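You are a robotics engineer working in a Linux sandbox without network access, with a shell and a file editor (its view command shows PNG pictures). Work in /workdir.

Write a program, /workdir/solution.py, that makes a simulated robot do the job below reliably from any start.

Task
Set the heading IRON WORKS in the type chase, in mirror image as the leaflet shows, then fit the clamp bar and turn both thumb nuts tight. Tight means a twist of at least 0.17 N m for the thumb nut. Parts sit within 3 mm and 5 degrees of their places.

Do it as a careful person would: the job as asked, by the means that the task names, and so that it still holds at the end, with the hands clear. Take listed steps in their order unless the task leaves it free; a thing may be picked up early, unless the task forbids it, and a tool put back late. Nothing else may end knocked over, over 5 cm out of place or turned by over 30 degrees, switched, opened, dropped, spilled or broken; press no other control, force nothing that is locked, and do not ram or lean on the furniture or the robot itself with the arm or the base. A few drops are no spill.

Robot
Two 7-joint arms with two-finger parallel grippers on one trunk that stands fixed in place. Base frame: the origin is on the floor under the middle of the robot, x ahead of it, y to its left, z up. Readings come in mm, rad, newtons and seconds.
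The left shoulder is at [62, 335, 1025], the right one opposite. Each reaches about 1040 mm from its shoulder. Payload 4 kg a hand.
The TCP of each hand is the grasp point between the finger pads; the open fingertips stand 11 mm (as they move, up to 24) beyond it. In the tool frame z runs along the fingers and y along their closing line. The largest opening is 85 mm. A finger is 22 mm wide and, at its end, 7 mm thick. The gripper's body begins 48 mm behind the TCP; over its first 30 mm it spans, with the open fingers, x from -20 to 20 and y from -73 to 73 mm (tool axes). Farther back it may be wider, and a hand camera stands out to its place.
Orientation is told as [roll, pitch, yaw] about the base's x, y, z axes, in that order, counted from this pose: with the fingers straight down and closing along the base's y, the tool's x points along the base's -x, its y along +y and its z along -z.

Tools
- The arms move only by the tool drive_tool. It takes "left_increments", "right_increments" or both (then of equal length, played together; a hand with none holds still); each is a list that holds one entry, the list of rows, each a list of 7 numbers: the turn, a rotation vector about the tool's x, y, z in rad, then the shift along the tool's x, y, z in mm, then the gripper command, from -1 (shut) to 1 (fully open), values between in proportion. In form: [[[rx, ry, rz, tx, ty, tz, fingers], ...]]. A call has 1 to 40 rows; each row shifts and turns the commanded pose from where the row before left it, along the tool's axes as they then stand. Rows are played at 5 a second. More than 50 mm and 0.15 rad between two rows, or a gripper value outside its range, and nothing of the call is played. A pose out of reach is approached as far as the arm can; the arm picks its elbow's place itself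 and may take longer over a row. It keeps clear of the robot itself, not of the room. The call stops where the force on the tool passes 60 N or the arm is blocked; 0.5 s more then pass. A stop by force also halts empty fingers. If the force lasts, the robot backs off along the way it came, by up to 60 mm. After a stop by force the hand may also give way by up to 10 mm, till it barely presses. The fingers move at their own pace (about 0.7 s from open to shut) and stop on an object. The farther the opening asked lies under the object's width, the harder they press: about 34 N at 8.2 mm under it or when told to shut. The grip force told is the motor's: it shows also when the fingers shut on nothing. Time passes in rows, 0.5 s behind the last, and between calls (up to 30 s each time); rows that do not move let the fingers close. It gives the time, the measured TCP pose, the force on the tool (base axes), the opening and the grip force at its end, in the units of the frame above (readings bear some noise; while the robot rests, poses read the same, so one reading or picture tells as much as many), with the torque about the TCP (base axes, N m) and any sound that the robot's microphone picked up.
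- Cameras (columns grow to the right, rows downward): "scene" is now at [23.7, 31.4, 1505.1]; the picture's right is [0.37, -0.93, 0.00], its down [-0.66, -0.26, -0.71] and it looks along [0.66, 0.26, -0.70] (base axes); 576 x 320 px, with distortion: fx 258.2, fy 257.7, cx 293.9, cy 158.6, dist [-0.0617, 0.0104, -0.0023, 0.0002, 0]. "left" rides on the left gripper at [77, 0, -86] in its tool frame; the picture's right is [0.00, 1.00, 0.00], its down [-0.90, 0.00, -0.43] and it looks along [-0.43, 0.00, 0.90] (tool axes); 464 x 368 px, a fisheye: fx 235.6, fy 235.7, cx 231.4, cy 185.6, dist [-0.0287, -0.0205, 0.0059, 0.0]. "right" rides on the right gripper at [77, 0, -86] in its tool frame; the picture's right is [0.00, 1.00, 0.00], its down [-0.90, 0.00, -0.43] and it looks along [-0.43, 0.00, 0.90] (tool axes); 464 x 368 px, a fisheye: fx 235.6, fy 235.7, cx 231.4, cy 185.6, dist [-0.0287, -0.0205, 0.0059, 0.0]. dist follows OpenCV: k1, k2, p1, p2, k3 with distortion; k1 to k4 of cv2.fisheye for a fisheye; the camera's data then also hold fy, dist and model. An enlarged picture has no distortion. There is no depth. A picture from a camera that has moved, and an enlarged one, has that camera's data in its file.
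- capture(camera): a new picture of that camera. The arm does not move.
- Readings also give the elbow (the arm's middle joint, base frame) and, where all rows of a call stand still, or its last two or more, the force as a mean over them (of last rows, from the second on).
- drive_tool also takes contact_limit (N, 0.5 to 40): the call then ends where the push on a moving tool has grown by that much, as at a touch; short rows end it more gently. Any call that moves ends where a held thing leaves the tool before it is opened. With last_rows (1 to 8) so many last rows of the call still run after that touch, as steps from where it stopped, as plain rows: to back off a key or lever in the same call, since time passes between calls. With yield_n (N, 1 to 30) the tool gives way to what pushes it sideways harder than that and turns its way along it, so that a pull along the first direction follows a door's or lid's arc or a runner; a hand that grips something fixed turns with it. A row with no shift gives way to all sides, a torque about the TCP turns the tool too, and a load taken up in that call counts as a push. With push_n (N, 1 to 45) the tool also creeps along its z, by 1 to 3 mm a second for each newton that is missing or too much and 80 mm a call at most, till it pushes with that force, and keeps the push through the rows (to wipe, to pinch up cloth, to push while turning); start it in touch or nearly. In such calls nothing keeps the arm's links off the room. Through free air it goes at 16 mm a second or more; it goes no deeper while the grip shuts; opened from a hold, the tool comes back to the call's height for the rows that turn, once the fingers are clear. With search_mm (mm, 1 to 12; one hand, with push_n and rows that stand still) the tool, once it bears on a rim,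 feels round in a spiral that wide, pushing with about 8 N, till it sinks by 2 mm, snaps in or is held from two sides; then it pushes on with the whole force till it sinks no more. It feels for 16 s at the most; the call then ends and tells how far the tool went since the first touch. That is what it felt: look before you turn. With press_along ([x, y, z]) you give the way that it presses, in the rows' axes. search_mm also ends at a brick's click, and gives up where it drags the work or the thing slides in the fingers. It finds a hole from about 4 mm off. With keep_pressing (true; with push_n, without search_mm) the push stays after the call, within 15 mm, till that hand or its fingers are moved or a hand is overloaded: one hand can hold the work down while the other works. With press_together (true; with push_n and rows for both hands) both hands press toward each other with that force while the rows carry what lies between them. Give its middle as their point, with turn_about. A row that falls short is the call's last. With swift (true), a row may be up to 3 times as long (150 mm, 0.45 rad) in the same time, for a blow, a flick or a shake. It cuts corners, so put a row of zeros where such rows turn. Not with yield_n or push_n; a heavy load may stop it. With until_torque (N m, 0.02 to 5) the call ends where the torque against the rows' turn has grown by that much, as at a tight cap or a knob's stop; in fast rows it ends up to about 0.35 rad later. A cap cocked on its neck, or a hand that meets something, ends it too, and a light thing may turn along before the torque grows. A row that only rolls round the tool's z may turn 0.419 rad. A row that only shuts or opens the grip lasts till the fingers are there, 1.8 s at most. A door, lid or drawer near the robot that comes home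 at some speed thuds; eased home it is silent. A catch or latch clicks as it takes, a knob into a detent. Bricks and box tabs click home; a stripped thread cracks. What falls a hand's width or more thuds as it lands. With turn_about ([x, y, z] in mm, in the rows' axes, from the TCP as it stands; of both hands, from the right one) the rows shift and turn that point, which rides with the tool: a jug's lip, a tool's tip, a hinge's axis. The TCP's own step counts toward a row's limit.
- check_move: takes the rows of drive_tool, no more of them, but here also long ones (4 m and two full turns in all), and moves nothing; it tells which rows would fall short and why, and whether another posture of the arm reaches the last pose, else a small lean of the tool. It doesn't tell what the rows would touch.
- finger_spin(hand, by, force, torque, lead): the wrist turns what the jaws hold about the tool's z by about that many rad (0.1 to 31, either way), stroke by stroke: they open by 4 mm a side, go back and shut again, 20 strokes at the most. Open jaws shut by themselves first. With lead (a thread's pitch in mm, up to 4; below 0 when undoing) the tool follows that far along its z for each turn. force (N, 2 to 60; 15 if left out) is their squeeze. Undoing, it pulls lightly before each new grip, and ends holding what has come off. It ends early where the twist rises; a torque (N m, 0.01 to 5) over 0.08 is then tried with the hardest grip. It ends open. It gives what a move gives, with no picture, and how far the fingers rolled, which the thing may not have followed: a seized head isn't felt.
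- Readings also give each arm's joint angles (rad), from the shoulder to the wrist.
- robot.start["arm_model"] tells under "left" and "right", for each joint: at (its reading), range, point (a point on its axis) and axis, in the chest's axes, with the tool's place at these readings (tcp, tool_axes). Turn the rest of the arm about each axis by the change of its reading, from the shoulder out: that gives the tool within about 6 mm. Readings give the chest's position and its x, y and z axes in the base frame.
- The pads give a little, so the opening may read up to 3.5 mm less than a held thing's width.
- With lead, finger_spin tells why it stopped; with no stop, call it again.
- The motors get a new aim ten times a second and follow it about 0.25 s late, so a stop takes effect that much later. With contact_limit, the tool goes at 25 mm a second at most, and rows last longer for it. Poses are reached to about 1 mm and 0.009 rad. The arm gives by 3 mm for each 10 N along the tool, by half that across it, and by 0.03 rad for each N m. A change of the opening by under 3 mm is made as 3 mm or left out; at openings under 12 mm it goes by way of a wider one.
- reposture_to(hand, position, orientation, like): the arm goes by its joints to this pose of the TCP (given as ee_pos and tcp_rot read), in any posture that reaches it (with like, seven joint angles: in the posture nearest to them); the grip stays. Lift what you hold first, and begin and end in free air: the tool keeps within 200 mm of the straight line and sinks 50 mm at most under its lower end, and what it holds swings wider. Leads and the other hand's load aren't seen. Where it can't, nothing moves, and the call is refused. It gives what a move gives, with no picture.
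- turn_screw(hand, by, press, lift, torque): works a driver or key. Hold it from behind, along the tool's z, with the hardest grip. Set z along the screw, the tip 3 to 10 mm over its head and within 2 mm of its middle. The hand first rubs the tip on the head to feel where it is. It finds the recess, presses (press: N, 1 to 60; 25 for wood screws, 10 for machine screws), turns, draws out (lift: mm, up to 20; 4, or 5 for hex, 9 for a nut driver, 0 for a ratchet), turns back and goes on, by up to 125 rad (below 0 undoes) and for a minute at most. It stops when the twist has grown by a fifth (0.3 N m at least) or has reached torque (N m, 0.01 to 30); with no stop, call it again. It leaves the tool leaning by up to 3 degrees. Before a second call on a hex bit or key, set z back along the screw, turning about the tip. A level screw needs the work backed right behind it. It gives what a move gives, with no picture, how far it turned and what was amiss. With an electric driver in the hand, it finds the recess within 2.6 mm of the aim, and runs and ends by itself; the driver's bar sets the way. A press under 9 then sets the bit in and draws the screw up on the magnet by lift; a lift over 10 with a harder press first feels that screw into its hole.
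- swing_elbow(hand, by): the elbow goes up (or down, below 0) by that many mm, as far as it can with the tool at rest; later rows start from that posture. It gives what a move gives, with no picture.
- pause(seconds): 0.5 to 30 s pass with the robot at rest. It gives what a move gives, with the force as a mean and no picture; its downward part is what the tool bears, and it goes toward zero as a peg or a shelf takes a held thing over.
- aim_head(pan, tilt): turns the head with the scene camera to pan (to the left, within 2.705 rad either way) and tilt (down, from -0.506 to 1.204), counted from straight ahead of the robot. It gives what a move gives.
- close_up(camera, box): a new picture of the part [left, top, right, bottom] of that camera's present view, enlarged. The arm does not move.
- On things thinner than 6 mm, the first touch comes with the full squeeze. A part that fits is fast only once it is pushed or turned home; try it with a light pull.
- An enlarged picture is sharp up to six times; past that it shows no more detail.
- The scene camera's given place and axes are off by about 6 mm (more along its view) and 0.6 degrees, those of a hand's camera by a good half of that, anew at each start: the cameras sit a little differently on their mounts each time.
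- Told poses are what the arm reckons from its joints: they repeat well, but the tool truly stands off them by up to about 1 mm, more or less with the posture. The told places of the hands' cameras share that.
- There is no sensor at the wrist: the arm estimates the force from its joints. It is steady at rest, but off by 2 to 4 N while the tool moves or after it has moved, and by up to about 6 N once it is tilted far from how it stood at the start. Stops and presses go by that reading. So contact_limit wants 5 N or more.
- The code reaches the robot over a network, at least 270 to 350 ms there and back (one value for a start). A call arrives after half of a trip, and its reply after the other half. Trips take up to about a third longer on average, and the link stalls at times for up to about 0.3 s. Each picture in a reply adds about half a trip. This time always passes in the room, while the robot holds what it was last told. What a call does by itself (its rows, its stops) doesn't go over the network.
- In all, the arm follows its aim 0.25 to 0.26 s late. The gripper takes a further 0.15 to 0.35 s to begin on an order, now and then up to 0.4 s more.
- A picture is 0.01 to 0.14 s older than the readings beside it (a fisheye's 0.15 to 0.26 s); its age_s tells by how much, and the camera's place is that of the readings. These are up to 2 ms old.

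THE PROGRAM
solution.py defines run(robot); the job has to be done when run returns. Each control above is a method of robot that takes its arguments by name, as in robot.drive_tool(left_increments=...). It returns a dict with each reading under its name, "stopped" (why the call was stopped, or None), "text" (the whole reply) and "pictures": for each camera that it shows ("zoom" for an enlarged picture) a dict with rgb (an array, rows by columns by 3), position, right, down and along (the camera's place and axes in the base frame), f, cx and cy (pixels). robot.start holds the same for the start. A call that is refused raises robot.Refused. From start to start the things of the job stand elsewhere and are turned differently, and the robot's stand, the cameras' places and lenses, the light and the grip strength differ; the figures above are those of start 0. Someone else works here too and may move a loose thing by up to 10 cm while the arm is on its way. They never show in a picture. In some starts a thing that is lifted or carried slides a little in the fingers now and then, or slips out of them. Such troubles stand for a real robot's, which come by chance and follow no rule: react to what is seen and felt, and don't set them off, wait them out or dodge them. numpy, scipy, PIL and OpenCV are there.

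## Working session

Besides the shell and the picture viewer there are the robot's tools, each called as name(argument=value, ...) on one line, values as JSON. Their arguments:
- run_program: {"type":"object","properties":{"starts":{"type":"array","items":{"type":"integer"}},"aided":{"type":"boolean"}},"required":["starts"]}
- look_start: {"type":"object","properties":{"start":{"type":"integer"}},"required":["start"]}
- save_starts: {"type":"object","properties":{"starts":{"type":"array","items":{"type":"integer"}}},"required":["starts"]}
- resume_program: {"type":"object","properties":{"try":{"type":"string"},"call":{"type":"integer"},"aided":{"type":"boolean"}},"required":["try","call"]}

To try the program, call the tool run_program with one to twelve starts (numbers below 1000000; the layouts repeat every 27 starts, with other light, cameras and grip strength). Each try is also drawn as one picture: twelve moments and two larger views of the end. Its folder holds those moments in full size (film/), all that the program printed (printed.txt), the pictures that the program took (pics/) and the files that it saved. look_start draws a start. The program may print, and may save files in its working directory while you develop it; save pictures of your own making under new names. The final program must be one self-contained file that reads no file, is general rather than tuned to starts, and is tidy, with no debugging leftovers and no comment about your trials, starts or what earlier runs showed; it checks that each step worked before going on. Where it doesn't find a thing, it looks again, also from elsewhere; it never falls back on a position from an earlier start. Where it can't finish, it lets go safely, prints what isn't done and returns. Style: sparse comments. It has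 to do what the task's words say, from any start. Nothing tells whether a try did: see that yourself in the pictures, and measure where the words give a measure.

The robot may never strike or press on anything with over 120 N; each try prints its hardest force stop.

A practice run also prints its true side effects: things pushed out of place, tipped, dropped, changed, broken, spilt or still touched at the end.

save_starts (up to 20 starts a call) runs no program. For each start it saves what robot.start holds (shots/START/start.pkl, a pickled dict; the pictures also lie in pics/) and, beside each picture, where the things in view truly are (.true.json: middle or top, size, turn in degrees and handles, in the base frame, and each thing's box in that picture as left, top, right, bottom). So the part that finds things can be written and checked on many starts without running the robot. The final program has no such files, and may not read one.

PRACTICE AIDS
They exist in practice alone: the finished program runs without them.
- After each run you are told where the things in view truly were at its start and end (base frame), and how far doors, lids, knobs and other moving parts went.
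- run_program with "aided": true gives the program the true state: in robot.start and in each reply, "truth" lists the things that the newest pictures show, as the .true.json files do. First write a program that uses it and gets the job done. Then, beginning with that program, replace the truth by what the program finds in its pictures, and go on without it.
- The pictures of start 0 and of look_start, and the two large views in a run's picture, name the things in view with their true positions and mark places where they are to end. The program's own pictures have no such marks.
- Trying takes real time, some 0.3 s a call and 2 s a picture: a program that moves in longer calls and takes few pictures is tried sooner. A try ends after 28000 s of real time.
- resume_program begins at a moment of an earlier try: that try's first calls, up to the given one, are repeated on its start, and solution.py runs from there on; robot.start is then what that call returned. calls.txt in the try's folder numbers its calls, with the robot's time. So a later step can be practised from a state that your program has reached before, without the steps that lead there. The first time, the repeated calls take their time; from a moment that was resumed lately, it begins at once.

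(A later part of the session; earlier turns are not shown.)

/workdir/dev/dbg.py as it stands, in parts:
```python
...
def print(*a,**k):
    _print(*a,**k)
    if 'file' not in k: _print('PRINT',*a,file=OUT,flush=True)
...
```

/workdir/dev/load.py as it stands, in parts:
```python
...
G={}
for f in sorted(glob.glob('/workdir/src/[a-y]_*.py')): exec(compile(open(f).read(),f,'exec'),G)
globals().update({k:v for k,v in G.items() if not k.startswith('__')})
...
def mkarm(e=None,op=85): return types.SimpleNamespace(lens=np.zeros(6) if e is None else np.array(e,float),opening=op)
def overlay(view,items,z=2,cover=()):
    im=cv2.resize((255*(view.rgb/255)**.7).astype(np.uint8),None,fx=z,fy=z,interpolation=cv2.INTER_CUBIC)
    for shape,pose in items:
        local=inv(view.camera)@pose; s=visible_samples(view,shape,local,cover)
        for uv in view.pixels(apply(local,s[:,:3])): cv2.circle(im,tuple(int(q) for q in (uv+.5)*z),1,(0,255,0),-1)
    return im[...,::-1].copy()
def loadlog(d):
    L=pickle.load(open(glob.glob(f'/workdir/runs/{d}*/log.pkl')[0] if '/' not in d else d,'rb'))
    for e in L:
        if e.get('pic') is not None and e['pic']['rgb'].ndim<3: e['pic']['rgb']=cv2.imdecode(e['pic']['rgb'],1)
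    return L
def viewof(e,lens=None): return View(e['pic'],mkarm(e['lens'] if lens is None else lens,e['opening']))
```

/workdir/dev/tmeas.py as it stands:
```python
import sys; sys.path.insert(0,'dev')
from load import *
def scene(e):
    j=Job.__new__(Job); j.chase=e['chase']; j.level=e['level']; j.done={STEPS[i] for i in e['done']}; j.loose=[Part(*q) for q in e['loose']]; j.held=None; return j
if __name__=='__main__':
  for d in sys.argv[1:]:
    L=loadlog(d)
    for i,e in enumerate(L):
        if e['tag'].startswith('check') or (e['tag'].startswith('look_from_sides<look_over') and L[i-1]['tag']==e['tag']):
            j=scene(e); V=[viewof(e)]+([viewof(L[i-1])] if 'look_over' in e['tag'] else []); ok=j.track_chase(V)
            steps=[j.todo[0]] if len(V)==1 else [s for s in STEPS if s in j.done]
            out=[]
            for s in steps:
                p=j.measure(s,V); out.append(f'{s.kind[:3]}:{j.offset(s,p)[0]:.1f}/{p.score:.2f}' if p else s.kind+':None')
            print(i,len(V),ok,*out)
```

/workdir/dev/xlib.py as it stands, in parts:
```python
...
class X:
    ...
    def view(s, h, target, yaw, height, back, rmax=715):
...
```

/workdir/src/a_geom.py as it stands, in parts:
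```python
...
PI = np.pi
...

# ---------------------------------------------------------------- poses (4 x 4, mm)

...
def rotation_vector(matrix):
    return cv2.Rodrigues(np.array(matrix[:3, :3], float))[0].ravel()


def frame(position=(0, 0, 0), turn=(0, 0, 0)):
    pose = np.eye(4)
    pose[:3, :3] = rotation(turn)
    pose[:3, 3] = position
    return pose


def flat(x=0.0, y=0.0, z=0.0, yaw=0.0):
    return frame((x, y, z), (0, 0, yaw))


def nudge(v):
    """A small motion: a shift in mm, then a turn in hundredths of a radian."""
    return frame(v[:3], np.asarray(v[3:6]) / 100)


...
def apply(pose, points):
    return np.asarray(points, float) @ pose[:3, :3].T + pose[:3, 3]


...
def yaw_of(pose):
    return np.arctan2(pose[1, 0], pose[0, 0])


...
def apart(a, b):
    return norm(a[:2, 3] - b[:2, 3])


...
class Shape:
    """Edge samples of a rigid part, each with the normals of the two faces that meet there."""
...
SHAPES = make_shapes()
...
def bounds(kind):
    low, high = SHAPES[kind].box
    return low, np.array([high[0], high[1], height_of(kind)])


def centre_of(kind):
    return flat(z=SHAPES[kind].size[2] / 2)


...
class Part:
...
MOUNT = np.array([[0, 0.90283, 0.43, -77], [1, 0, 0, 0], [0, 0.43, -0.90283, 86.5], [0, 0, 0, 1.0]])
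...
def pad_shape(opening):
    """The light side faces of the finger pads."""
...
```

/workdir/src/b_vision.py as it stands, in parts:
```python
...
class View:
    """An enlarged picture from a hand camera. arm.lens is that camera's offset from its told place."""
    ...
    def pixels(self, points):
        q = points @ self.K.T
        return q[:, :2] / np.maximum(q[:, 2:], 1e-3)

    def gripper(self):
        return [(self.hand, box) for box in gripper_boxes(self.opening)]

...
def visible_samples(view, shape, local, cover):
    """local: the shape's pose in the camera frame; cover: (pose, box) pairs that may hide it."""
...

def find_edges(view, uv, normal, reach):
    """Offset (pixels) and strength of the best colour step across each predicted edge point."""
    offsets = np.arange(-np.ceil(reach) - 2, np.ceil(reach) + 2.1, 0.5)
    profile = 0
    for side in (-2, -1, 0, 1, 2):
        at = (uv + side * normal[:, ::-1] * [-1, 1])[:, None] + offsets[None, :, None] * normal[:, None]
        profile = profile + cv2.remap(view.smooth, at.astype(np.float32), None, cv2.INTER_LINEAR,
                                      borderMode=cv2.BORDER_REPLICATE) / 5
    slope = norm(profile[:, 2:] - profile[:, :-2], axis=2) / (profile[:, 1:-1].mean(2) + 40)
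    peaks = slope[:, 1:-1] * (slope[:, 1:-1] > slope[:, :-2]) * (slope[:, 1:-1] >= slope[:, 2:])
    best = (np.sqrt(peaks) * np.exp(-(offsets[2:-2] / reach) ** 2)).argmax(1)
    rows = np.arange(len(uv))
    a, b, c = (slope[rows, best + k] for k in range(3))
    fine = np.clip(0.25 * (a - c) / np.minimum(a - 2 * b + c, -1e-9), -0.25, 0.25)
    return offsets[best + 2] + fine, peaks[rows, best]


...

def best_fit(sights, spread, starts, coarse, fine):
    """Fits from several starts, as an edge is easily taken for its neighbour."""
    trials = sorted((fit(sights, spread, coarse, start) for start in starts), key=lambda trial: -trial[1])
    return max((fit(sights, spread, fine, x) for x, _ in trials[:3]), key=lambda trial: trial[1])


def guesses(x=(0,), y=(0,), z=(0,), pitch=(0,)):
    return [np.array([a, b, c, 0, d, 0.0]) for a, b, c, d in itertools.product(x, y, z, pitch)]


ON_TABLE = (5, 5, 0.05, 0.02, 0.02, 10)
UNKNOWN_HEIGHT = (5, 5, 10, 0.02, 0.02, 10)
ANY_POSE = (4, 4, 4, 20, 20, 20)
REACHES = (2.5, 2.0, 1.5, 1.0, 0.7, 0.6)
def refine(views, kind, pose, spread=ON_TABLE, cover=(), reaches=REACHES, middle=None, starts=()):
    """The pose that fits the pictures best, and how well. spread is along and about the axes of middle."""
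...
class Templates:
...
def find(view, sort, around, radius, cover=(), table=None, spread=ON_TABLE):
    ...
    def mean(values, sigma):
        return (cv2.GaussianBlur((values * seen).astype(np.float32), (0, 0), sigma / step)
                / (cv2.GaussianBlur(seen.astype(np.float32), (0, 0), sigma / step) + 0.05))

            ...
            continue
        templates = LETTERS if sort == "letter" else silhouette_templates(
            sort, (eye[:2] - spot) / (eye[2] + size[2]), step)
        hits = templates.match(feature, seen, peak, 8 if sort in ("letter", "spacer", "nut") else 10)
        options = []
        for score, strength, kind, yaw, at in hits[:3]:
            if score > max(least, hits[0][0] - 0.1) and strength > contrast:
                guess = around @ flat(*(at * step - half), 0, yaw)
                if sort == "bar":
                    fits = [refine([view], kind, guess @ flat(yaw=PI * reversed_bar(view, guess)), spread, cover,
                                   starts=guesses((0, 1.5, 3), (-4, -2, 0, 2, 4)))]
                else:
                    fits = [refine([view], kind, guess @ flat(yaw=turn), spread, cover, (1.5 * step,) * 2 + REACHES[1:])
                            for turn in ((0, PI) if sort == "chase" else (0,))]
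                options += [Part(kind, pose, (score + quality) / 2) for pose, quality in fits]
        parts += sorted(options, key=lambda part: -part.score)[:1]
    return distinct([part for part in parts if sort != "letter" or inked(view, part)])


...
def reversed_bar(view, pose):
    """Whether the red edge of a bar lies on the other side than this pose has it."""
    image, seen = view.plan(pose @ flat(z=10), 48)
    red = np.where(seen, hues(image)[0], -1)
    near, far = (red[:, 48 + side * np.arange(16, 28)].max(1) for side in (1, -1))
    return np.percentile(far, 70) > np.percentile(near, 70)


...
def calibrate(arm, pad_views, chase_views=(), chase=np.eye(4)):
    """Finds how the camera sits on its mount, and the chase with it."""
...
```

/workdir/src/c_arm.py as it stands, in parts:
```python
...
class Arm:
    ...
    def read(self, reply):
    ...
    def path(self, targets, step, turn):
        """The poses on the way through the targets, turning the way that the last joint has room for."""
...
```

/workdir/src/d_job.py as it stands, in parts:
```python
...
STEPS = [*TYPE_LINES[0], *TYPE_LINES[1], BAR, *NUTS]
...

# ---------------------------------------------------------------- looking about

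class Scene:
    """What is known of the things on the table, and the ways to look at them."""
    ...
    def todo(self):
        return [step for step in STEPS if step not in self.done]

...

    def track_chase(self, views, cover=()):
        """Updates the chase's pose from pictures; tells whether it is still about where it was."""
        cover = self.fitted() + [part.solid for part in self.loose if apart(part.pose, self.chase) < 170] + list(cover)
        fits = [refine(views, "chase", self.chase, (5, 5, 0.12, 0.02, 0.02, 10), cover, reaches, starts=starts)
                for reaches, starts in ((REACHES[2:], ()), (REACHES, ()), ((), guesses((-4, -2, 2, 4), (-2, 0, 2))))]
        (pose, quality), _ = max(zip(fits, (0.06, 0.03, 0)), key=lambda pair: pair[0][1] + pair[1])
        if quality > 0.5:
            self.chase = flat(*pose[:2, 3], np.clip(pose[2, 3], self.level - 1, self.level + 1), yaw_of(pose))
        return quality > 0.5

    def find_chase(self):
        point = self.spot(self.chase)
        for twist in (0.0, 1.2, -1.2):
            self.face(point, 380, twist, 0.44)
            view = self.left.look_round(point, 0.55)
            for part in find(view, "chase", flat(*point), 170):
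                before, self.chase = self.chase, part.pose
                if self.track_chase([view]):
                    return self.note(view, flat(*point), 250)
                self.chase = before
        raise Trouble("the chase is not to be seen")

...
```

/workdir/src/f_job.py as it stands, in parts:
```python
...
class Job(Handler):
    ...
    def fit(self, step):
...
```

```bash
cd /workdir; grep -n "refine(" src/*.py | cut -c1-190
```

```text
src/b_vision.py:172:def refine(views, kind, pose, spread=ON_TABLE, cover=(), reaches=REACHES, middle=None, starts=()):
src/b_vision.py:310:                    fits = [refine([view], kind, guess @ flat(yaw=PI * reversed_bar(view, guess)), spread, cover,
src/b_vision.py:313:                    fits = [refine([view], kind, guess @ flat(yaw=turn), spread, cover, (1.5 * step,) * 2 + REACHES[1:])
src/b_vision.py:442:            pose, quality = refine(views, kind, frame(centre, rotation_vector(turn)) @ inv(centre_of(kind)), ANY_POSE,
src/d_job.py:167:        fits = [refine(views, "chase", self.chase, (5, 5, 0.12, 0.02, 0.02, 10), cover, reaches, starts=starts)
src/d_job.py:224:            pose, quality = refine([view], part.kind, part.pose, (2, 2, 0.1, 0.1, 0.1, 0.1), self.obstacles(),
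src/d_job.py:252:        part = Part(step.kind, *refine(views, step.kind, place, spread, cover, starts=starts))
src/f_job.py:168:        pose, quality = refine([view], part.kind, part.pose, (3, 0.4, 3, 0.3, 10, 0.5),
src/f_job.py:181:        pose, _ = refine([view], part.kind, part.pose, (2, 0.4, 0.05, 0.1, 0.1, 0.5), middle=middle,
```

```bash
cd /workdir; cp -r src src_v2; cat > dev/ed.py <<'EOF'
def sub(f,a,b,n=1):
    s=open(f).read(); assert s.count(a)>=1,(f,a)
    if n==1: assert s.count(a)==1,(f,a,s.count(a))
    open(f,'w').write(s.replace(a,b))
def between(f,a,b,new):
    s=open(f).read(); i=s.index(a); j=s.index(b,i); open(f,'w').write(s[:i]+new+s[j:])
A,B,C,D,E,F=['/workdir/src/'+n for n in ('a_geom.py','b_vision.py','c_arm.py','d_job.py','e_hands.py','f_job.py')]
EOF
python - <<'EOF'
import sys; sys.path.insert(0,'dev')
from ed import *
between(B,"def refine(","# ------------------------",'''def refine(views, shape, pose, spread=ON_TABLE, cover=(), reaches=None, middle=None, starts=()):
    """The pose that fits the pictures best, and how well. spread is along and about the axes of middle."""
    if middle is None:
        middle = pose @ flat(z=shape.size[2] / 2)
    back = inv(middle) @ pose

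    def sight(view):
        base = inv(view.camera) @ middle
        return view, shape, lambda x: base @ nudge(x) @ back, view.gripper() + list(cover)

    sights = [sight(view) for view in views]
    if starts:
        x, quality = best_fit(sights, spread, starts, reaches or (1.5, 1.2, 1, 0.8), (0.7, 0.6, 0.6))
    else:
        x, quality = fit(sights, spread, reaches or REACHES)
    return middle @ nudge(x) @ back, quality


''')
sub(B,'''                if sort == "bar":
                    fits = [refine([view], kind, guess @ flat(yaw=PI * reversed_bar(view, guess)), spread, cover,
                                   starts=guesses((0, 1.5, 3), (-4, -2, 0, 2, 4)))]
                else:
                    fits = [refine([view], kind, guess @ flat(yaw=turn), spread, cover, (1.5 * step,) * 2 + REACHES[1:])
                            for turn in ((0, PI) if sort == "chase" else (0,))]
                options += [Part(kind, pose, (score + quality) / 2) for pose, quality in fits]
''','''                if sort == "bar":
                    turns, how = [PI * reversed_bar(view, guess)], dict(starts=guesses((0, 1.5, 3), range(-4, 5, 2)))
                else:
                    turns, how = [0, PI] if sort == "chase" else [0], dict(reaches=(1.5 * step,) * 2 + REACHES[1:])
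                fits = [refine([view], SHAPES[kind], guess @ flat(yaw=turn), spread, cover, **how) for turn in turns]
                options += [Part(kind, pose, (score + quality) / 2) for pose, quality in fits]
''')
sub(B,'''            pose, quality = refine(views, kind, frame(centre, rotation_vector(turn)) @ inv(centre_of(kind)), ANY_POSE,
                                   solids, (3, 2.5) + REACHES)
''','''            guess = frame(centre, rotation_vector(turn)) @ inv(centre_of(kind))
            pose, quality = refine(views, SHAPES[kind], guess, ANY_POSE, solids, (3, 2.5) + REACHES)
''')
sub(D,"refine([view], part.kind,","refine([view], part.shape,")
sub(D,"refine(views, step.kind,","refine(views, SHAPES[step.kind],")
sub(F,"refine([view], part.kind,","refine([view], part.shape,",2)
between(D,"    def track_chase(","    def find_chase(",'''    def track_chase(self, views, cover=(), steps=()):
        """Updates the chase's pose from pictures; tells whether it is still about where it was."""
        forme = chase_with([step for step in STEPS if step in self.done or step in steps])
        cover = [part.solid for part in self.loose if apart(part.pose, self.chase) < 170] + list(cover)
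        spread = (5, 5, 0.12, 0.02, 0.02, 10)
        near = refine(views, forme, self.chase, spread, cover, REACHES[2:])
        rough, _ = refine(views, forme, self.chase, spread, cover, (4, 3) + REACHES[:4])
        far = refine(views, forme, rough, spread, cover, (0.9, 0.7), starts=guesses(np.arange(-7, 7.1, 1.0)))
        pose, quality = far if far[1] > near[1] + 0.03 else near
        if quality > 0.45:
            self.chase = flat(*pose[:2, 3], np.clip(pose[2, 3], self.level - 1, self.level + 1), yaw_of(pose))
        return quality > 0.45

''')
sub(D,'''

# ---------------------------------------------------------------- looking about''','''

def chase_with(steps):
    """The shape of the chase with the parts of these steps in it."""
    forme = Shape(SHAPES["chase"].size)
    forme.samples, forme.solids = SHAPES["chase"].samples, list(SHAPES["chase"].solids)
    for step in steps:
        shape, at = SHAPES[step.kind], step.place[:3, 3]
        samples = shape.samples[::2] + np.pad(at, (0, 11))
        samples[:, 13] *= 0.6
        forme.samples = np.vstack([forme.samples, samples])
        forme.solids += [(at + low, at + high) for low, high in shape.solids]
    return forme


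# ---------------------------------------------------------------- looking about''')
EOF
cat > dev/ttrack.py <<'EOF'
import sys; sys.path.insert(0,'dev')
from tmeas import *
rng=np.random.default_rng(0)
for d in sys.argv[1:]:
    L=loadlog(d); print(d); T=0; n=0; out=[]
    for i,e in enumerate(L):
        if e['tag'].startswith('check') or e['tag']=='line_up':
            j=scene(e); v=viewof(e)
            if not j.todo: continue
            st=j.todo[0]
            cover=[(v.hand@inv(e['held'][1]),bounds(e['held'][0]))] if e['held'] else [(j.chase@st.place,bounds(st.kind))]
            c0=j.chase; t=time.time(); ok=j.track_chase([v],cover); T+=time.time()-t; n+=1; c1=j.chase
            q=refine([v],chase_with(j.done),c1,(5,5,.12,.02,.02,10),cover,(.6,))[1]; errs=[]
            for k in range(3):
                j.chase=c1@flat(*rng.uniform(-5,5,2),0,rng.uniform(-.03,.03)); ok2=j.track_chase([v],cover); o=(inv(c1)@j.chase)[:2,3]
                if norm(o)>.6 or not ok2: errs.append((ok2,o.round(1)))
            print(i,e['tag'][:8],st.kind,ok,(inv(c0)@c1)[:2,3].round(1),round(q,2),*errs) if errs or q<.62 or apart(c0,c1)>.7 else out.append(q)
    print('time',T/n,'q',np.percentile(out,[0,25,50,100]))
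EOF
python dev/ttrack.py 016_start52 013_start21 > /tmp/o1 & python dev/ttrack.py 016_start37 013_start3; wait; cat /tmp/o1
```

```text
016_start37
19 line_up spacer True [ 0.4 -0.1] 0.91 (np.False_, array([-4.8,  3.1]))
20 check<fi spacer True [-0.3  0. ] 0.95 (np.False_, array([4.4, 3.2])) (np.False_, array([ 3.6, -4.7])) (np.False_, array([-3.2,  3.6]))
29 line_up R True [-0.3  0.2] 0.91 (np.False_, array([-0.1,  3.9]))
30 check<fi R True [ 0.1 -0.2] 0.89 (np.False_, array([-4.2,  3.3])) (np.False_, array([-2.6,  3.8]))
34 line_up O True [-0.1  0.3] 0.88 (np.True_, array([ 0. , -2.3]))
35 check<fi O True [ 0.3 -0.2] 0.86 (np.False_, array([-3. ,  4.4]))
39 line_up N True [-0.4 -0.3] 0.85 (np.True_, array([-0. ,  3.2]))
40 check<fi N True [0.2 0.3] 0.81 (np.False_, array([ 4.3, -3.9]))
44 line_up spacer True [-0.5 -0.1] 0.81 (np.False_, array([4.3, 4.7])) (np.False_, array([3.6, 4.8])) (np.False_, array([-3.5,  4.7]))
45 check<fi spacer True [0. 0.] 0.79 (np.False_, array([3. , 4.2]))
50 line_up W True [ 0.5 -0.7] 0.81
51 check<fi W True [-0.2  0.1] 0.78 (np.False_, array([-4.3,  3.4]))
55 line_up O True [-0.2 -0. ] 0.83 (np.False_, array([ 3.9, -2.7]))
56 check<fi O True [-0.   0.1] 0.76 (np.False_, array([-0.9,  3.2])) (np.False_, array([0.9, 3.5]))
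60 line_up R True [-0.1 -0.1] 0.81 (np.False_, array([-0.9,  4.1]))
61 check<fi R True [-0.1  0.2] 0.78 (np.False_, array([ 4.4, -3.7]))
69 line_up K True [ 0.1 -0.1] 0.76 (np.True_, array([-0. ,  3.5])) (np.True_, array([-0.5, -1.2]))
70 check<fi K True [ 0. -0.] 0.76 (np.False_, array([4.6, 4.3]))
74 line_up S True [-0.3 -0.2] 0.73 (np.True_, array([-0. ,  0.7])) (np.True_, array([-0. ,  3.1]))
75 check<fi S True [-0.  -0.2] 0.69 (np.False_, array([ 0.2, -4.1])) (np.False_, array([ 0.7, -4.9]))
83 check<fi bar True [-0.2  0.1] 0.7 (np.False_, array([ 2.3, -4.1]))
87 line_up nut True [ 1.  -0.1] 0.58 (np.True_, array([-0.6, -0.2])) (np.False_, array([2.7, 4.2])) (np.False_, array([-4.3, -4.3]))
88 check<fi nut True [-1.2 -0.1] 0.64
94 line_up nut True [-1.3  0.1] 0.69 (np.False_, array([-3.2,  4.6]))
95 check<fi nut True [-1. -0.] 0.7 (np.False_, array([1.6, 4.1]))
time 0.36520449604306904 q [0.73 0.79 0.86 0.92]
013_start3
13 line_up spacer True [0.6 0.3] 0.96 (np.True_, array([0.2, 1.6]))
18 line_up I True [0.1 0.2] 0.91 (np.False_, array([2.4, 3.5])) (np.False_, array([2. , 3.2]))
23 line_up R True [0.5 0.1] 0.83 (np.False_, array([ 0.7, -4.1]))
29 check<fi O True [ 0.  -0.1] 0.81 (np.False_, array([-3.1,  3.6])) (np.False_, array([-0.2,  4. ]))
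34 check<fi N True [-0.1 -0. ] 0.81 (np.False_, array([ 0.6, -4.9]))
39 line_up spacer True [ 0.1 -0.4] 0.77 (np.True_, array([-0.1, -1.2])) (np.False_, array([-1.1,  4.9]))
48 line_up W True [0.2 1. ] 0.72 (np.False_, array([-2.4, -4.3]))
54 line_up W True [-0.1  0.5] 0.71 (np.False_, array([-2.7,  2.5])) (np.False_, array([ 2.3, -4.2]))
55 check<fi W True [0.1 0.1] 0.68 (np.True_, array([ 5., -0.])) (np.False_, array([-3.1,  4.5])) (np.False_, array([3.5, 3.2]))
59 line_up O True [ 0.2 -0.4] 0.82 (np.False_, array([-0.3,  3.2])) (np.False_, array([4.1, 3.2]))
60 check<fi O True [0.1 0.2] 0.79 (np.False_, array([ 2.5, -4.1])) (np.False_, array([-4.1, -5. ]))
64 line_up R True [-0.3 -0.3] 0.81 (np.True_, array([ 0.4, -0.4])) (np.False_, array([2.2, 4.8]))
65 check<fi R True [-0.1  0.1] 0.77 (np.False_, array([4.8, 3.4]))
71 check<fi K True [ 0.1 -0.1] 0.69 (np.False_, array([-2.7,  2. ]))
75 line_up S True [ 0.2 -0.1] 0.75 (np.False_, array([-3. ,  4.7])) (np.False_, array([0.3, 3.4]))
76 check<fi S True [0.1 0.2] 0.71 (np.False_, array([2.1, 3.4]))
82 line_up bar True [ 0.1 -0.2] 0.71 (np.False_, array([3.8, 3.9])) (np.False_, array([ 1.1, -3.1]))
83 check<fi bar True [ 0.3 -0.1] 0.65 (np.False_, array([0.1, 3.2])) (np.False_, array([-4.3,  2.7]))
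94 line_up nut True [0.4 0.2] 0.75 (np.False_, array([-0.7,  3.4])) (np.False_, array([3.8, 4.4]))
95 check<fi nut True [-0.2 -0.2] 0.73 (np.False_, array([4.7, 4. ]))
time 0.37319997261310445 q [0.7  0.78 0.79 0.96]
016_start52
19 line_up spacer True [ 0.3 -0.4] 0.74 (np.False_, array([-4.8,  3.1]))
20 check<fi spacer True [0.2 0. ] 0.81 (np.False_, array([4.4, 3.2])) (np.False_, array([ 3.6, -4.7])) (np.False_, array([-3.2,  3.6]))
29 line_up R True [0.1 0.2] 0.73 (np.False_, array([-0.1,  3.9]))
30 check<fi R True [-0.  -0.2] 0.8 (np.False_, array([-4.2,  3.3])) (np.False_, array([-2.6,  3.8]))
34 line_up O True [-0.2  0.3] 0.73 (np.False_, array([-1.6, -3.5]))
35 check<fi O True [ 0.2 -0.3] 0.73 (np.False_, array([-3. ,  4.4]))
42 line_up N True [-0.5  0.2] 0.74 (np.False_, array([-0.6,  4.5]))
43 check<fi N True [0.4 0. ] 0.72 (np.False_, array([ 4.3, -3.9]))
47 line_up spacer True [-0.4  0.1] 0.7 (np.False_, array([4.3, 4.7])) (np.False_, array([3.6, 4.8])) (np.False_, array([-3.5,  4.7]))
48 check<fi spacer True [ 0.4 -0.4] 0.68 (np.False_, array([3. , 4.2]))
53 line_up W True [-0.1 -0.3] 0.64 (np.False_, array([-4.6,  2.3])) (np.False_, array([-4.7,  2.2])) (np.True_, array([-0.6, -0.1]))
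54 check<fi W True [-0.1 -0.2] 0.67 (np.False_, array([-4.3,  3.4]))
61 check<fi O True [ 0.1 -0.2] 0.67 (np.False_, array([-0.9,  3.2])) (np.False_, array([0.9, 3.5]))
65 line_up R True [-0.2  0.3] 0.68 (np.False_, array([-0.9,  4.1]))
66 check<fi R True [ 0.1 -0.2] 0.63 (np.False_, array([ 4.4, -3.7]))
71 line_up K True [-0.3  0.3] 0.63 (np.False_, array([-0.1,  4.8])) (np.False_, array([-1.9, -2.3]))
72 check<fi K True [0.2 0.1] 0.64 (np.False_, array([3.8, 3.1])) (np.False_, array([4.6, 4.3]))
76 line_up S True [-0.2 -0.1] 0.58 (np.True_, array([-0.3, -0.7])) (np.False_, array([1.7, 2.1])) (np.False_, array([-1. ,  4.1]))
77 check<fi S True [0.2 0.2] 0.59 (np.False_, array([ 0.2, -4.1])) (np.False_, array([ 0.7, -4.9]))
84 line_up bar True [0.4 0.6] 0.56 (np.False_, array([-3.1,  1.7]))
85 check<fi bar True [-0.3  0.5] 0.55 (np.False_, array([ 2.3, -4.1]))
91 line_up nut True [-0.2  0.2] 0.56 (np.True_, array([1.1, 0.9])) (np.True_, array([0.1, 2.4])) (np.False_, array([-4.3, -4.3]))
92 check<fi nut True [-1.3  1. ] 0.52 (np.True_, array([ 1.9, -0.5]))
96 line_up nut True [-0.6 -0.8] 0.61 (np.False_, array([-3.2,  4.6]))
97 check<fi nut True [-0.6  0.1] 0.64 (np.False_, array([1.6, 4.1]))
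time 0.3896908334323338 q [0.65 0.69 0.72 0.8 ]
013_start21
13 line_up spacer True [-0.1 -0.1] 0.93 (np.False_, array([-0.8,  3.8])) (np.False_, array([2.1, 2.9]))
20 line_up I True [-0.   0.3] 0.87 (np.False_, array([2.4, 3.5])) (np.False_, array([2. , 3.2]))
22 check<cl I True [-0.6 -0.2] 0.88 (np.True_, array([-0. , -2.1]))
27 check<fi R True [-0.3 -0.2] 0.78 (np.False_, array([0.3, 3.1]))
31 line_up O True [0.1 0.3] 0.83 (np.False_, array([-3.1,  3.6]))
38 check<fi O True [ 0.3 -0.3] 0.82 (np.True_, array([ 0. , -2.2]))
43 line_up N True [-0.2  0.2] 0.84 (np.False_, array([-1.1,  4.9]))
48 line_up spacer True [-0.5  0.1] 0.78 (np.False_, array([-2.4, -4.3])) (np.False_, array([ 0.8, -3.1]))
49 check<fi spacer True [ 0.2 -0.1] 0.76 (np.False_, array([ 2.3, -4.2]))
55 line_up W True [0.3 0.1] 0.81 (np.False_, array([-3.1,  4.5])) (np.False_, array([3.5, 3.2]))
56 check<fi W True [-0.2 -0. ] 0.72 (np.False_, array([-0.3,  3.2])) (np.False_, array([4.1, 3.2]))
61 line_up O True [0.3 0.4] 0.68 (np.False_, array([ 2.5, -4.1])) (np.False_, array([-4.1, -5. ]))
62 check<fi O True [-0.1 -0.3] 0.72 (np.False_, array([2.2, 4.8]))
66 line_up R True [-0.2  0.1] 0.77 (np.False_, array([4.8, 3.4]))
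77 line_up K True [0.1 0.5] 0.75 (np.False_, array([-3. ,  4.7])) (np.False_, array([0.3, 3.4]))
83 line_up K True [-0.1 -0. ] 0.76 (np.False_, array([2.1, 3.4]))
84 check<fi K True [-0.  -0.1] 0.71 (np.False_, array([3.8, 3.9]))
88 line_up S True [0.1 0.3] 0.69 (np.False_, array([-4.3,  2.7]))
101 check<fi bar True [ 0.2 -0. ] 0.64 (np.False_, array([-0.7,  3.4])) (np.False_, array([3.8, 4.4]))
105 line_up nut True [-0.1 -0.1] 0.68 (np.False_, array([4.7, 4. ]))
106 check<fi nut True [-0.1 -0. ] 0.66 (np.False_, array([ 1.5, -2.5])) (np.True_, array([-0.1,  1. ]))
111 line_up nut True [-0.1  0.2] 0.68 (np.False_, array([-3.6, -4.9]))
112 check<fi nut True [-0.3 -0.3] 0.63 (np.False_, array([2.8, 3.3])) (np.False_, array([-3.5, -3. ])) (np.False_, array([ 0.1, -3.1]))
time 0.3833770528435707 q [0.68 0.7  0.82 0.94]
```

```bash
cd /workdir; python - <<'EOF'
import sys; sys.path.insert(0,'dev')
from ed import *
between(B,"def find_edges(","def best_fit(",'''def edge_profiles(view, uv, normal, reach):
    """Offsets (pixels) across each predicted edge point, the colour step at each, and its peaks."""
    offsets = np.arange(-np.ceil(reach) - 2, np.ceil(reach) + 2.1, 0.5)
    profile = 0
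    for side in (-2, -1, 0, 1, 2):
        at = (uv + side * normal[:, ::-1] * [-1, 1])[:, None] + offsets[None, :, None] * normal[:, None]
        profile = profile + cv2.remap(view.smooth, at.astype(np.float32), None, cv2.INTER_LINEAR,
                                      borderMode=cv2.BORDER_REPLICATE) / 5
    slope = norm(profile[:, 2:] - profile[:, :-2], axis=2) / (profile[:, 1:-1].mean(2) + 40)
    return offsets[2:-2], slope, slope[:, 1:-1] * (slope[:, 1:-1] > slope[:, :-2]) * (slope[:, 1:-1] >= slope[:, 2:])


def sureness(step):
    return np.clip(step / 0.05 - 0.2, 0, 1)


def find_edges(view, uv, normal, reach):
    """Offset (pixels) and sureness of the best colour step across each predicted edge point."""
    offsets, slope, peaks = edge_profiles(view, uv, normal, reach)
    best = (np.sqrt(peaks) * np.exp(-(offsets / reach) ** 2)).argmax(1)
    rows = np.arange(len(uv))
    a, b, c = (slope[rows, best + k] for k in range(3))
    fine = np.clip(0.25 * (a - c) / np.minimum(a - 2 * b + c, -1e-9), -0.25, 0.25)
    return offsets[best] + fine, sureness(peaks[rows, best])


def predicted_edges(sights, x):
    """A sight is (view, shape, x -> pose in the camera frame, cover). For each one: the view, its pixels per mm,
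    and the visible edge points' weights, pixels, normals and motions along those per unit of x."""
    for view, shape, place, cover in sights:
        local = place(x)
        s = visible_samples(view, shape, local, cover)
        if len(s):
            points = apply(local, s[:, :3])
            uv = view.pixels(points)
            normal = (view.pixels(apply(local, s[:, :3] + 0.1 * s[:, 3:6])) - uv)[:, ::-1] * [1, -1]
            normal /= norm(normal, axis=1)[:, None] + 1e-9
            jacobian = np.stack([((view.pixels(apply(place(x + d), s[:, :3])) - uv) * normal).sum(1) / 0.01
                                 for d in 0.01 * np.eye(len(x))], 1)
            yield view, view.K[0, 0] / np.median(points[:, 2]), s[:, 13], uv, normal, jacobian


def fit(sights, spread, reaches, start=0.0):
    """Robust least squares on edges. Returns x and the share of the visible edges that were found."""
    spread = np.array(spread, float)
    x = start + np.zeros(len(spread))
    for reach in reaches:
        system, side = np.diag(spread ** -2), -x / spread ** 2
        found, expected = 0.0, 8.0
        for view, scale, worth, uv, normal, jacobian in predicted_edges(sights, x):
            window = max(reach * scale, 1.5)
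            offset, sure = find_edges(view, uv, normal, window)
            weight = worth * sure / (1 + (offset / (0.45 * window)) ** 2) ** 2 / max(0.25 * scale, 0.7) ** 2
            system += jacobian.T @ (jacobian * weight[:, None])
            side += jacobian.T @ (weight * offset)
            found += (worth * sure) @ (abs(offset) < max(0.35 * scale, 0.8))
            expected += worth.sum()
        x = x + np.linalg.solve(system, side)
    return x, found / expected


def scan(sights, grid):
    """The point of a fine grid of small motions at which the most edges match."""
    total = np.zeros(len(grid))
    for view, scale, worth, uv, normal, jacobian in predicted_edges(sights, 0 * grid[0]):
        moves = np.float32(jacobian) @ np.float32(grid).T
        offsets, _, peaks = edge_profiles(view, uv, normal, min(abs(moves).max(), 20 * scale))
        match = ndimage.gaussian_filter1d(sureness(peaks), max(0.8 * scale, 1.5))
        index = np.clip(2 * (moves - offsets[0]) + 0.5, 0, len(offsets) - 1).astype(np.int32)
        total += worth @ np.take_along_axis(match, index, 1)
    return grid[total.argmax()]


''')
between(B,"def guesses(","ON_TABLE =",'''def guesses(x=(0,), y=(0,), z=(0,), pitch=(0,), yaw=(0,)):
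    return np.array(list(itertools.product(x, y, z, [0.0], pitch, yaw)))


''')
sub(B,"cover=(), reaches=None, middle=None, starts=()):","cover=(), reaches=REACHES, middle=None, starts=None, grid=None):")
sub(B,'''    if starts:
        x, quality = best_fit(sights, spread, starts, reaches or (1.5, 1.2, 1, 0.8), (0.7, 0.6, 0.6))
    else:
        x, quality = fit(sights, spread, reaches or REACHES)
''','''    if starts is not None:
        x, quality = best_fit(sights, spread, starts, (1.5, 1.2, 1, 0.8), (0.7, 0.6, 0.6))
    else:
        x, quality = fit(sights, spread, reaches, 0.0 if grid is None else scan(sights, grid))
''')
sub(D,'''        rough, _ = refine(views, forme, self.chase, spread, cover, (4, 3) + REACHES[:4])
        far = refine(views, forme, rough, spread, cover, (0.9, 0.7), starts=guesses(np.arange(-7, 7.1, 1.0)))
''','''        shifts = np.arange(-9, 10) * 0.8
        far = refine(views, forme, self.chase, spread, cover, (1, 1, 0.7, 0.6), grid=guesses(shifts, shifts, yaw=shifts[3:-3]))
''')
EOF
python dev/ttrack.py 016_start52 013_start21 > /tmp/o1 & python dev/ttrack.py 016_start37 013_start3; wait; cat /tmp/o1
```

```text
016_start37
50 line_up W True [ 0.5 -0.7] 0.81
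87 line_up nut True [ 0.8 -0.2] 0.57
88 check<fi nut True [-1.6  0.2] 0.67
94 line_up nut True [-1.4  0.1] 0.71
95 check<fi nut True [-1. -0.] 0.68
time 0.28291531120027813 q [0.69 0.76 0.81 0.95]
013_start3
48 line_up W True [0.2 1. ] 0.72
54 line_up W True [-0.1  0.5] 0.71 (np.True_, array([ 4.7, -0. ]))
time 0.22739594558189655 q [0.65 0.73 0.78 0.96]
016_start52
76 line_up S True [-0.2 -0.1] 0.58
77 check<fi S True [0.2 0.2] 0.59
84 line_up bar True [0.2 0.7] 0.57 (np.True_, array([-0.7, -0.7]))
85 check<fi bar True [-0.2  0.2] 0.51 (np.True_, array([-0.2,  0.6])) (np.True_, array([-0.1,  0.6]))
91 line_up nut True [-0.2  0.2] 0.56 (np.True_, array([0.6, 0.5])) (np.True_, array([0.6, 0.6]))
92 check<fi nut True [-0.1  1. ] 0.5
96 line_up nut True [-0.7 -0.8] 0.61
97 check<fi nut True [-0.8  0.1] 0.66
time 0.2945536800793239 q [0.63 0.67 0.71 0.81]
013_start21
106 check<fi nut True [-0.1  0. ] 0.62
112 check<fi nut True [-0.3 -0.2] 0.59
time 0.2451953887939453 q [0.64 0.7  0.76 0.94]
```

```bash
cd /workdir; cat > /tmp/t.py <<'EOF'
import sys; sys.path.insert(0,'dev')
from tmeas import *
L=loadlog('016_start52'); print([(i,e['tag']) for i,e in enumerate(L[4:11],4)])
arm=mkarm(); 
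def V(i): arm.opening=L[i]['opening']; return View(L[i]['pic'],arm)
views=[V(i) for i in (5,7,9)]; pads=[V(i) for i in (6,8)]
c,q=calibrate(arm,pads,views,flat(739,184,740,np.radians(174))); print(arm.lens,c[:3,3],np.degrees(yaw_of(c)),q)
for v in views: p,q=refine([v],SHAPES['chase'],c); print(p[:3,3],q)
ims=[overlay(v,[(SHAPES['chase'],c)],1,v.gripper()) for v in views]+[overlay(v,[(pad_shape(v.opening),v.hand)],1) for v in pads]
for v in pads: print(fit([(v,pad_shape(v.opening),lambda x: inv(MOUNT@nudge(arm.lens)@nudge(x)),[])],(3,3,3),(1,.7,.6)))
print([i.shape for i in ims])
H=520; r=lambda im:cv2.resize(im,(int(im.shape[1]*H/im.shape[0]),H))
a=np.hstack([r(i) for i in ims[:3]]); b=np.hstack([r(i) for i in ims[3:]]); w=max(a.shape[1],b.shape[1])
cv2.imwrite('/tmp/a.png',np.vstack([np.pad(x,((0,0),(0,w-x.shape[1]),(0,0))) for x in (a,b)]))
EOF
python /tmp/t.py
```

```text
[(4, 'sweep<survey'), (5, 'learn_camera<survey'), (6, 'look_at_pads<learn_camera<survey'), (7, 'learn_camera<survey'), (8, 'look_at_pads<learn_camera<survey'), (9, 'learn_camera<survey'), (10, 'recheck<shift<draw_chase_near')]
[ 2.53  1.4   5.69 -0.74 -0.35  0.18] [739.64 182.3  739.84] 173.97348152229847 0.779962286816346
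[739.59 182.35 739.87] 0.8515453621069013
[739.58 182.28 739.87] 0.706707049021518
[739.84 182.26 739.82] 0.7573808402166917Traceback (most recent call last):
  File "/tmp/t.py", line 10, in <module>
    for v in pads: print(fit([(v,pad_shape(v.opening),lambda x: inv(MOUNT@nudge(arm.lens)@nudge(x)),[])],(3,3,3),(1,.7,.6)))
                         ~~~^^^^^^^^^^^^^^^^^^^^^^^^^^^^^^^^^^^^^^^^^^^^^^^^^^^^^^^^^^^^^^^^^^^^^^^^^^^^^^^^^^^^^^^^^^^^^^^
  File "/workdir/src/b_vision.py", line 154, in fit
    for view, scale, worth, uv, normal, jacobian in predicted_edges(sights, x):
                                                    ~~~~~~~~~~~~~~~^^^^^^^^^^^
  File "/workdir/src/b_vision.py", line 135, in predicted_edges
    local = place(x)
  File "/tmp/t.py", line 10, in <lambda>
    for v in pads: print(fit([(v,pad_shape(v.opening),lambda x: inv(MOUNT@nudge(arm.lens)@nudge(x)),[])],(3,3,3),(1,.7,.6)))
                                                                                          ~~~~~^^^
  File "/workdir/src/a_geom.py", line 39, in nudge
    return frame(v[:3], np.asarray(v[3:6]) / 100)
  File "/workdir/src/a_geom.py", line 28, in frame
    pose[:3, :3] = rotation(turn)
                   ~~~~~~~~^^^^^^
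  File "/workdir/src/a_geom.py", line 19, in rotation
    return cv2.Rodrigues(np.array(vector, float))[0]
           ~~~~~~~~~~~~~^^^^^^^^^^^^^^^^^^^^^^^^^
cv2.error: OpenCV(4.12.0) /io/opencv/modules/calib3d/src/calibration_base.cpp:131: error: (-2:Unspecified error) in function 'void cv::Rodrigues(cv::InputArray, cv::OutputArray, cv::OutputArray)'
> Input matrix must be 1x3 or 3x1 for a rotation vector, or 3x3 for a rotation matrix:
>     '((srcSz == Size(3, 1) || srcSz == Size(1, 3)) && srccn == 1) || (srcSz == Size(1, 1) && srccn == 3) || (srcSz == Size(3, 3) && srccn == 1)'
> where
>     'srcSz' is [1 x 0]
```

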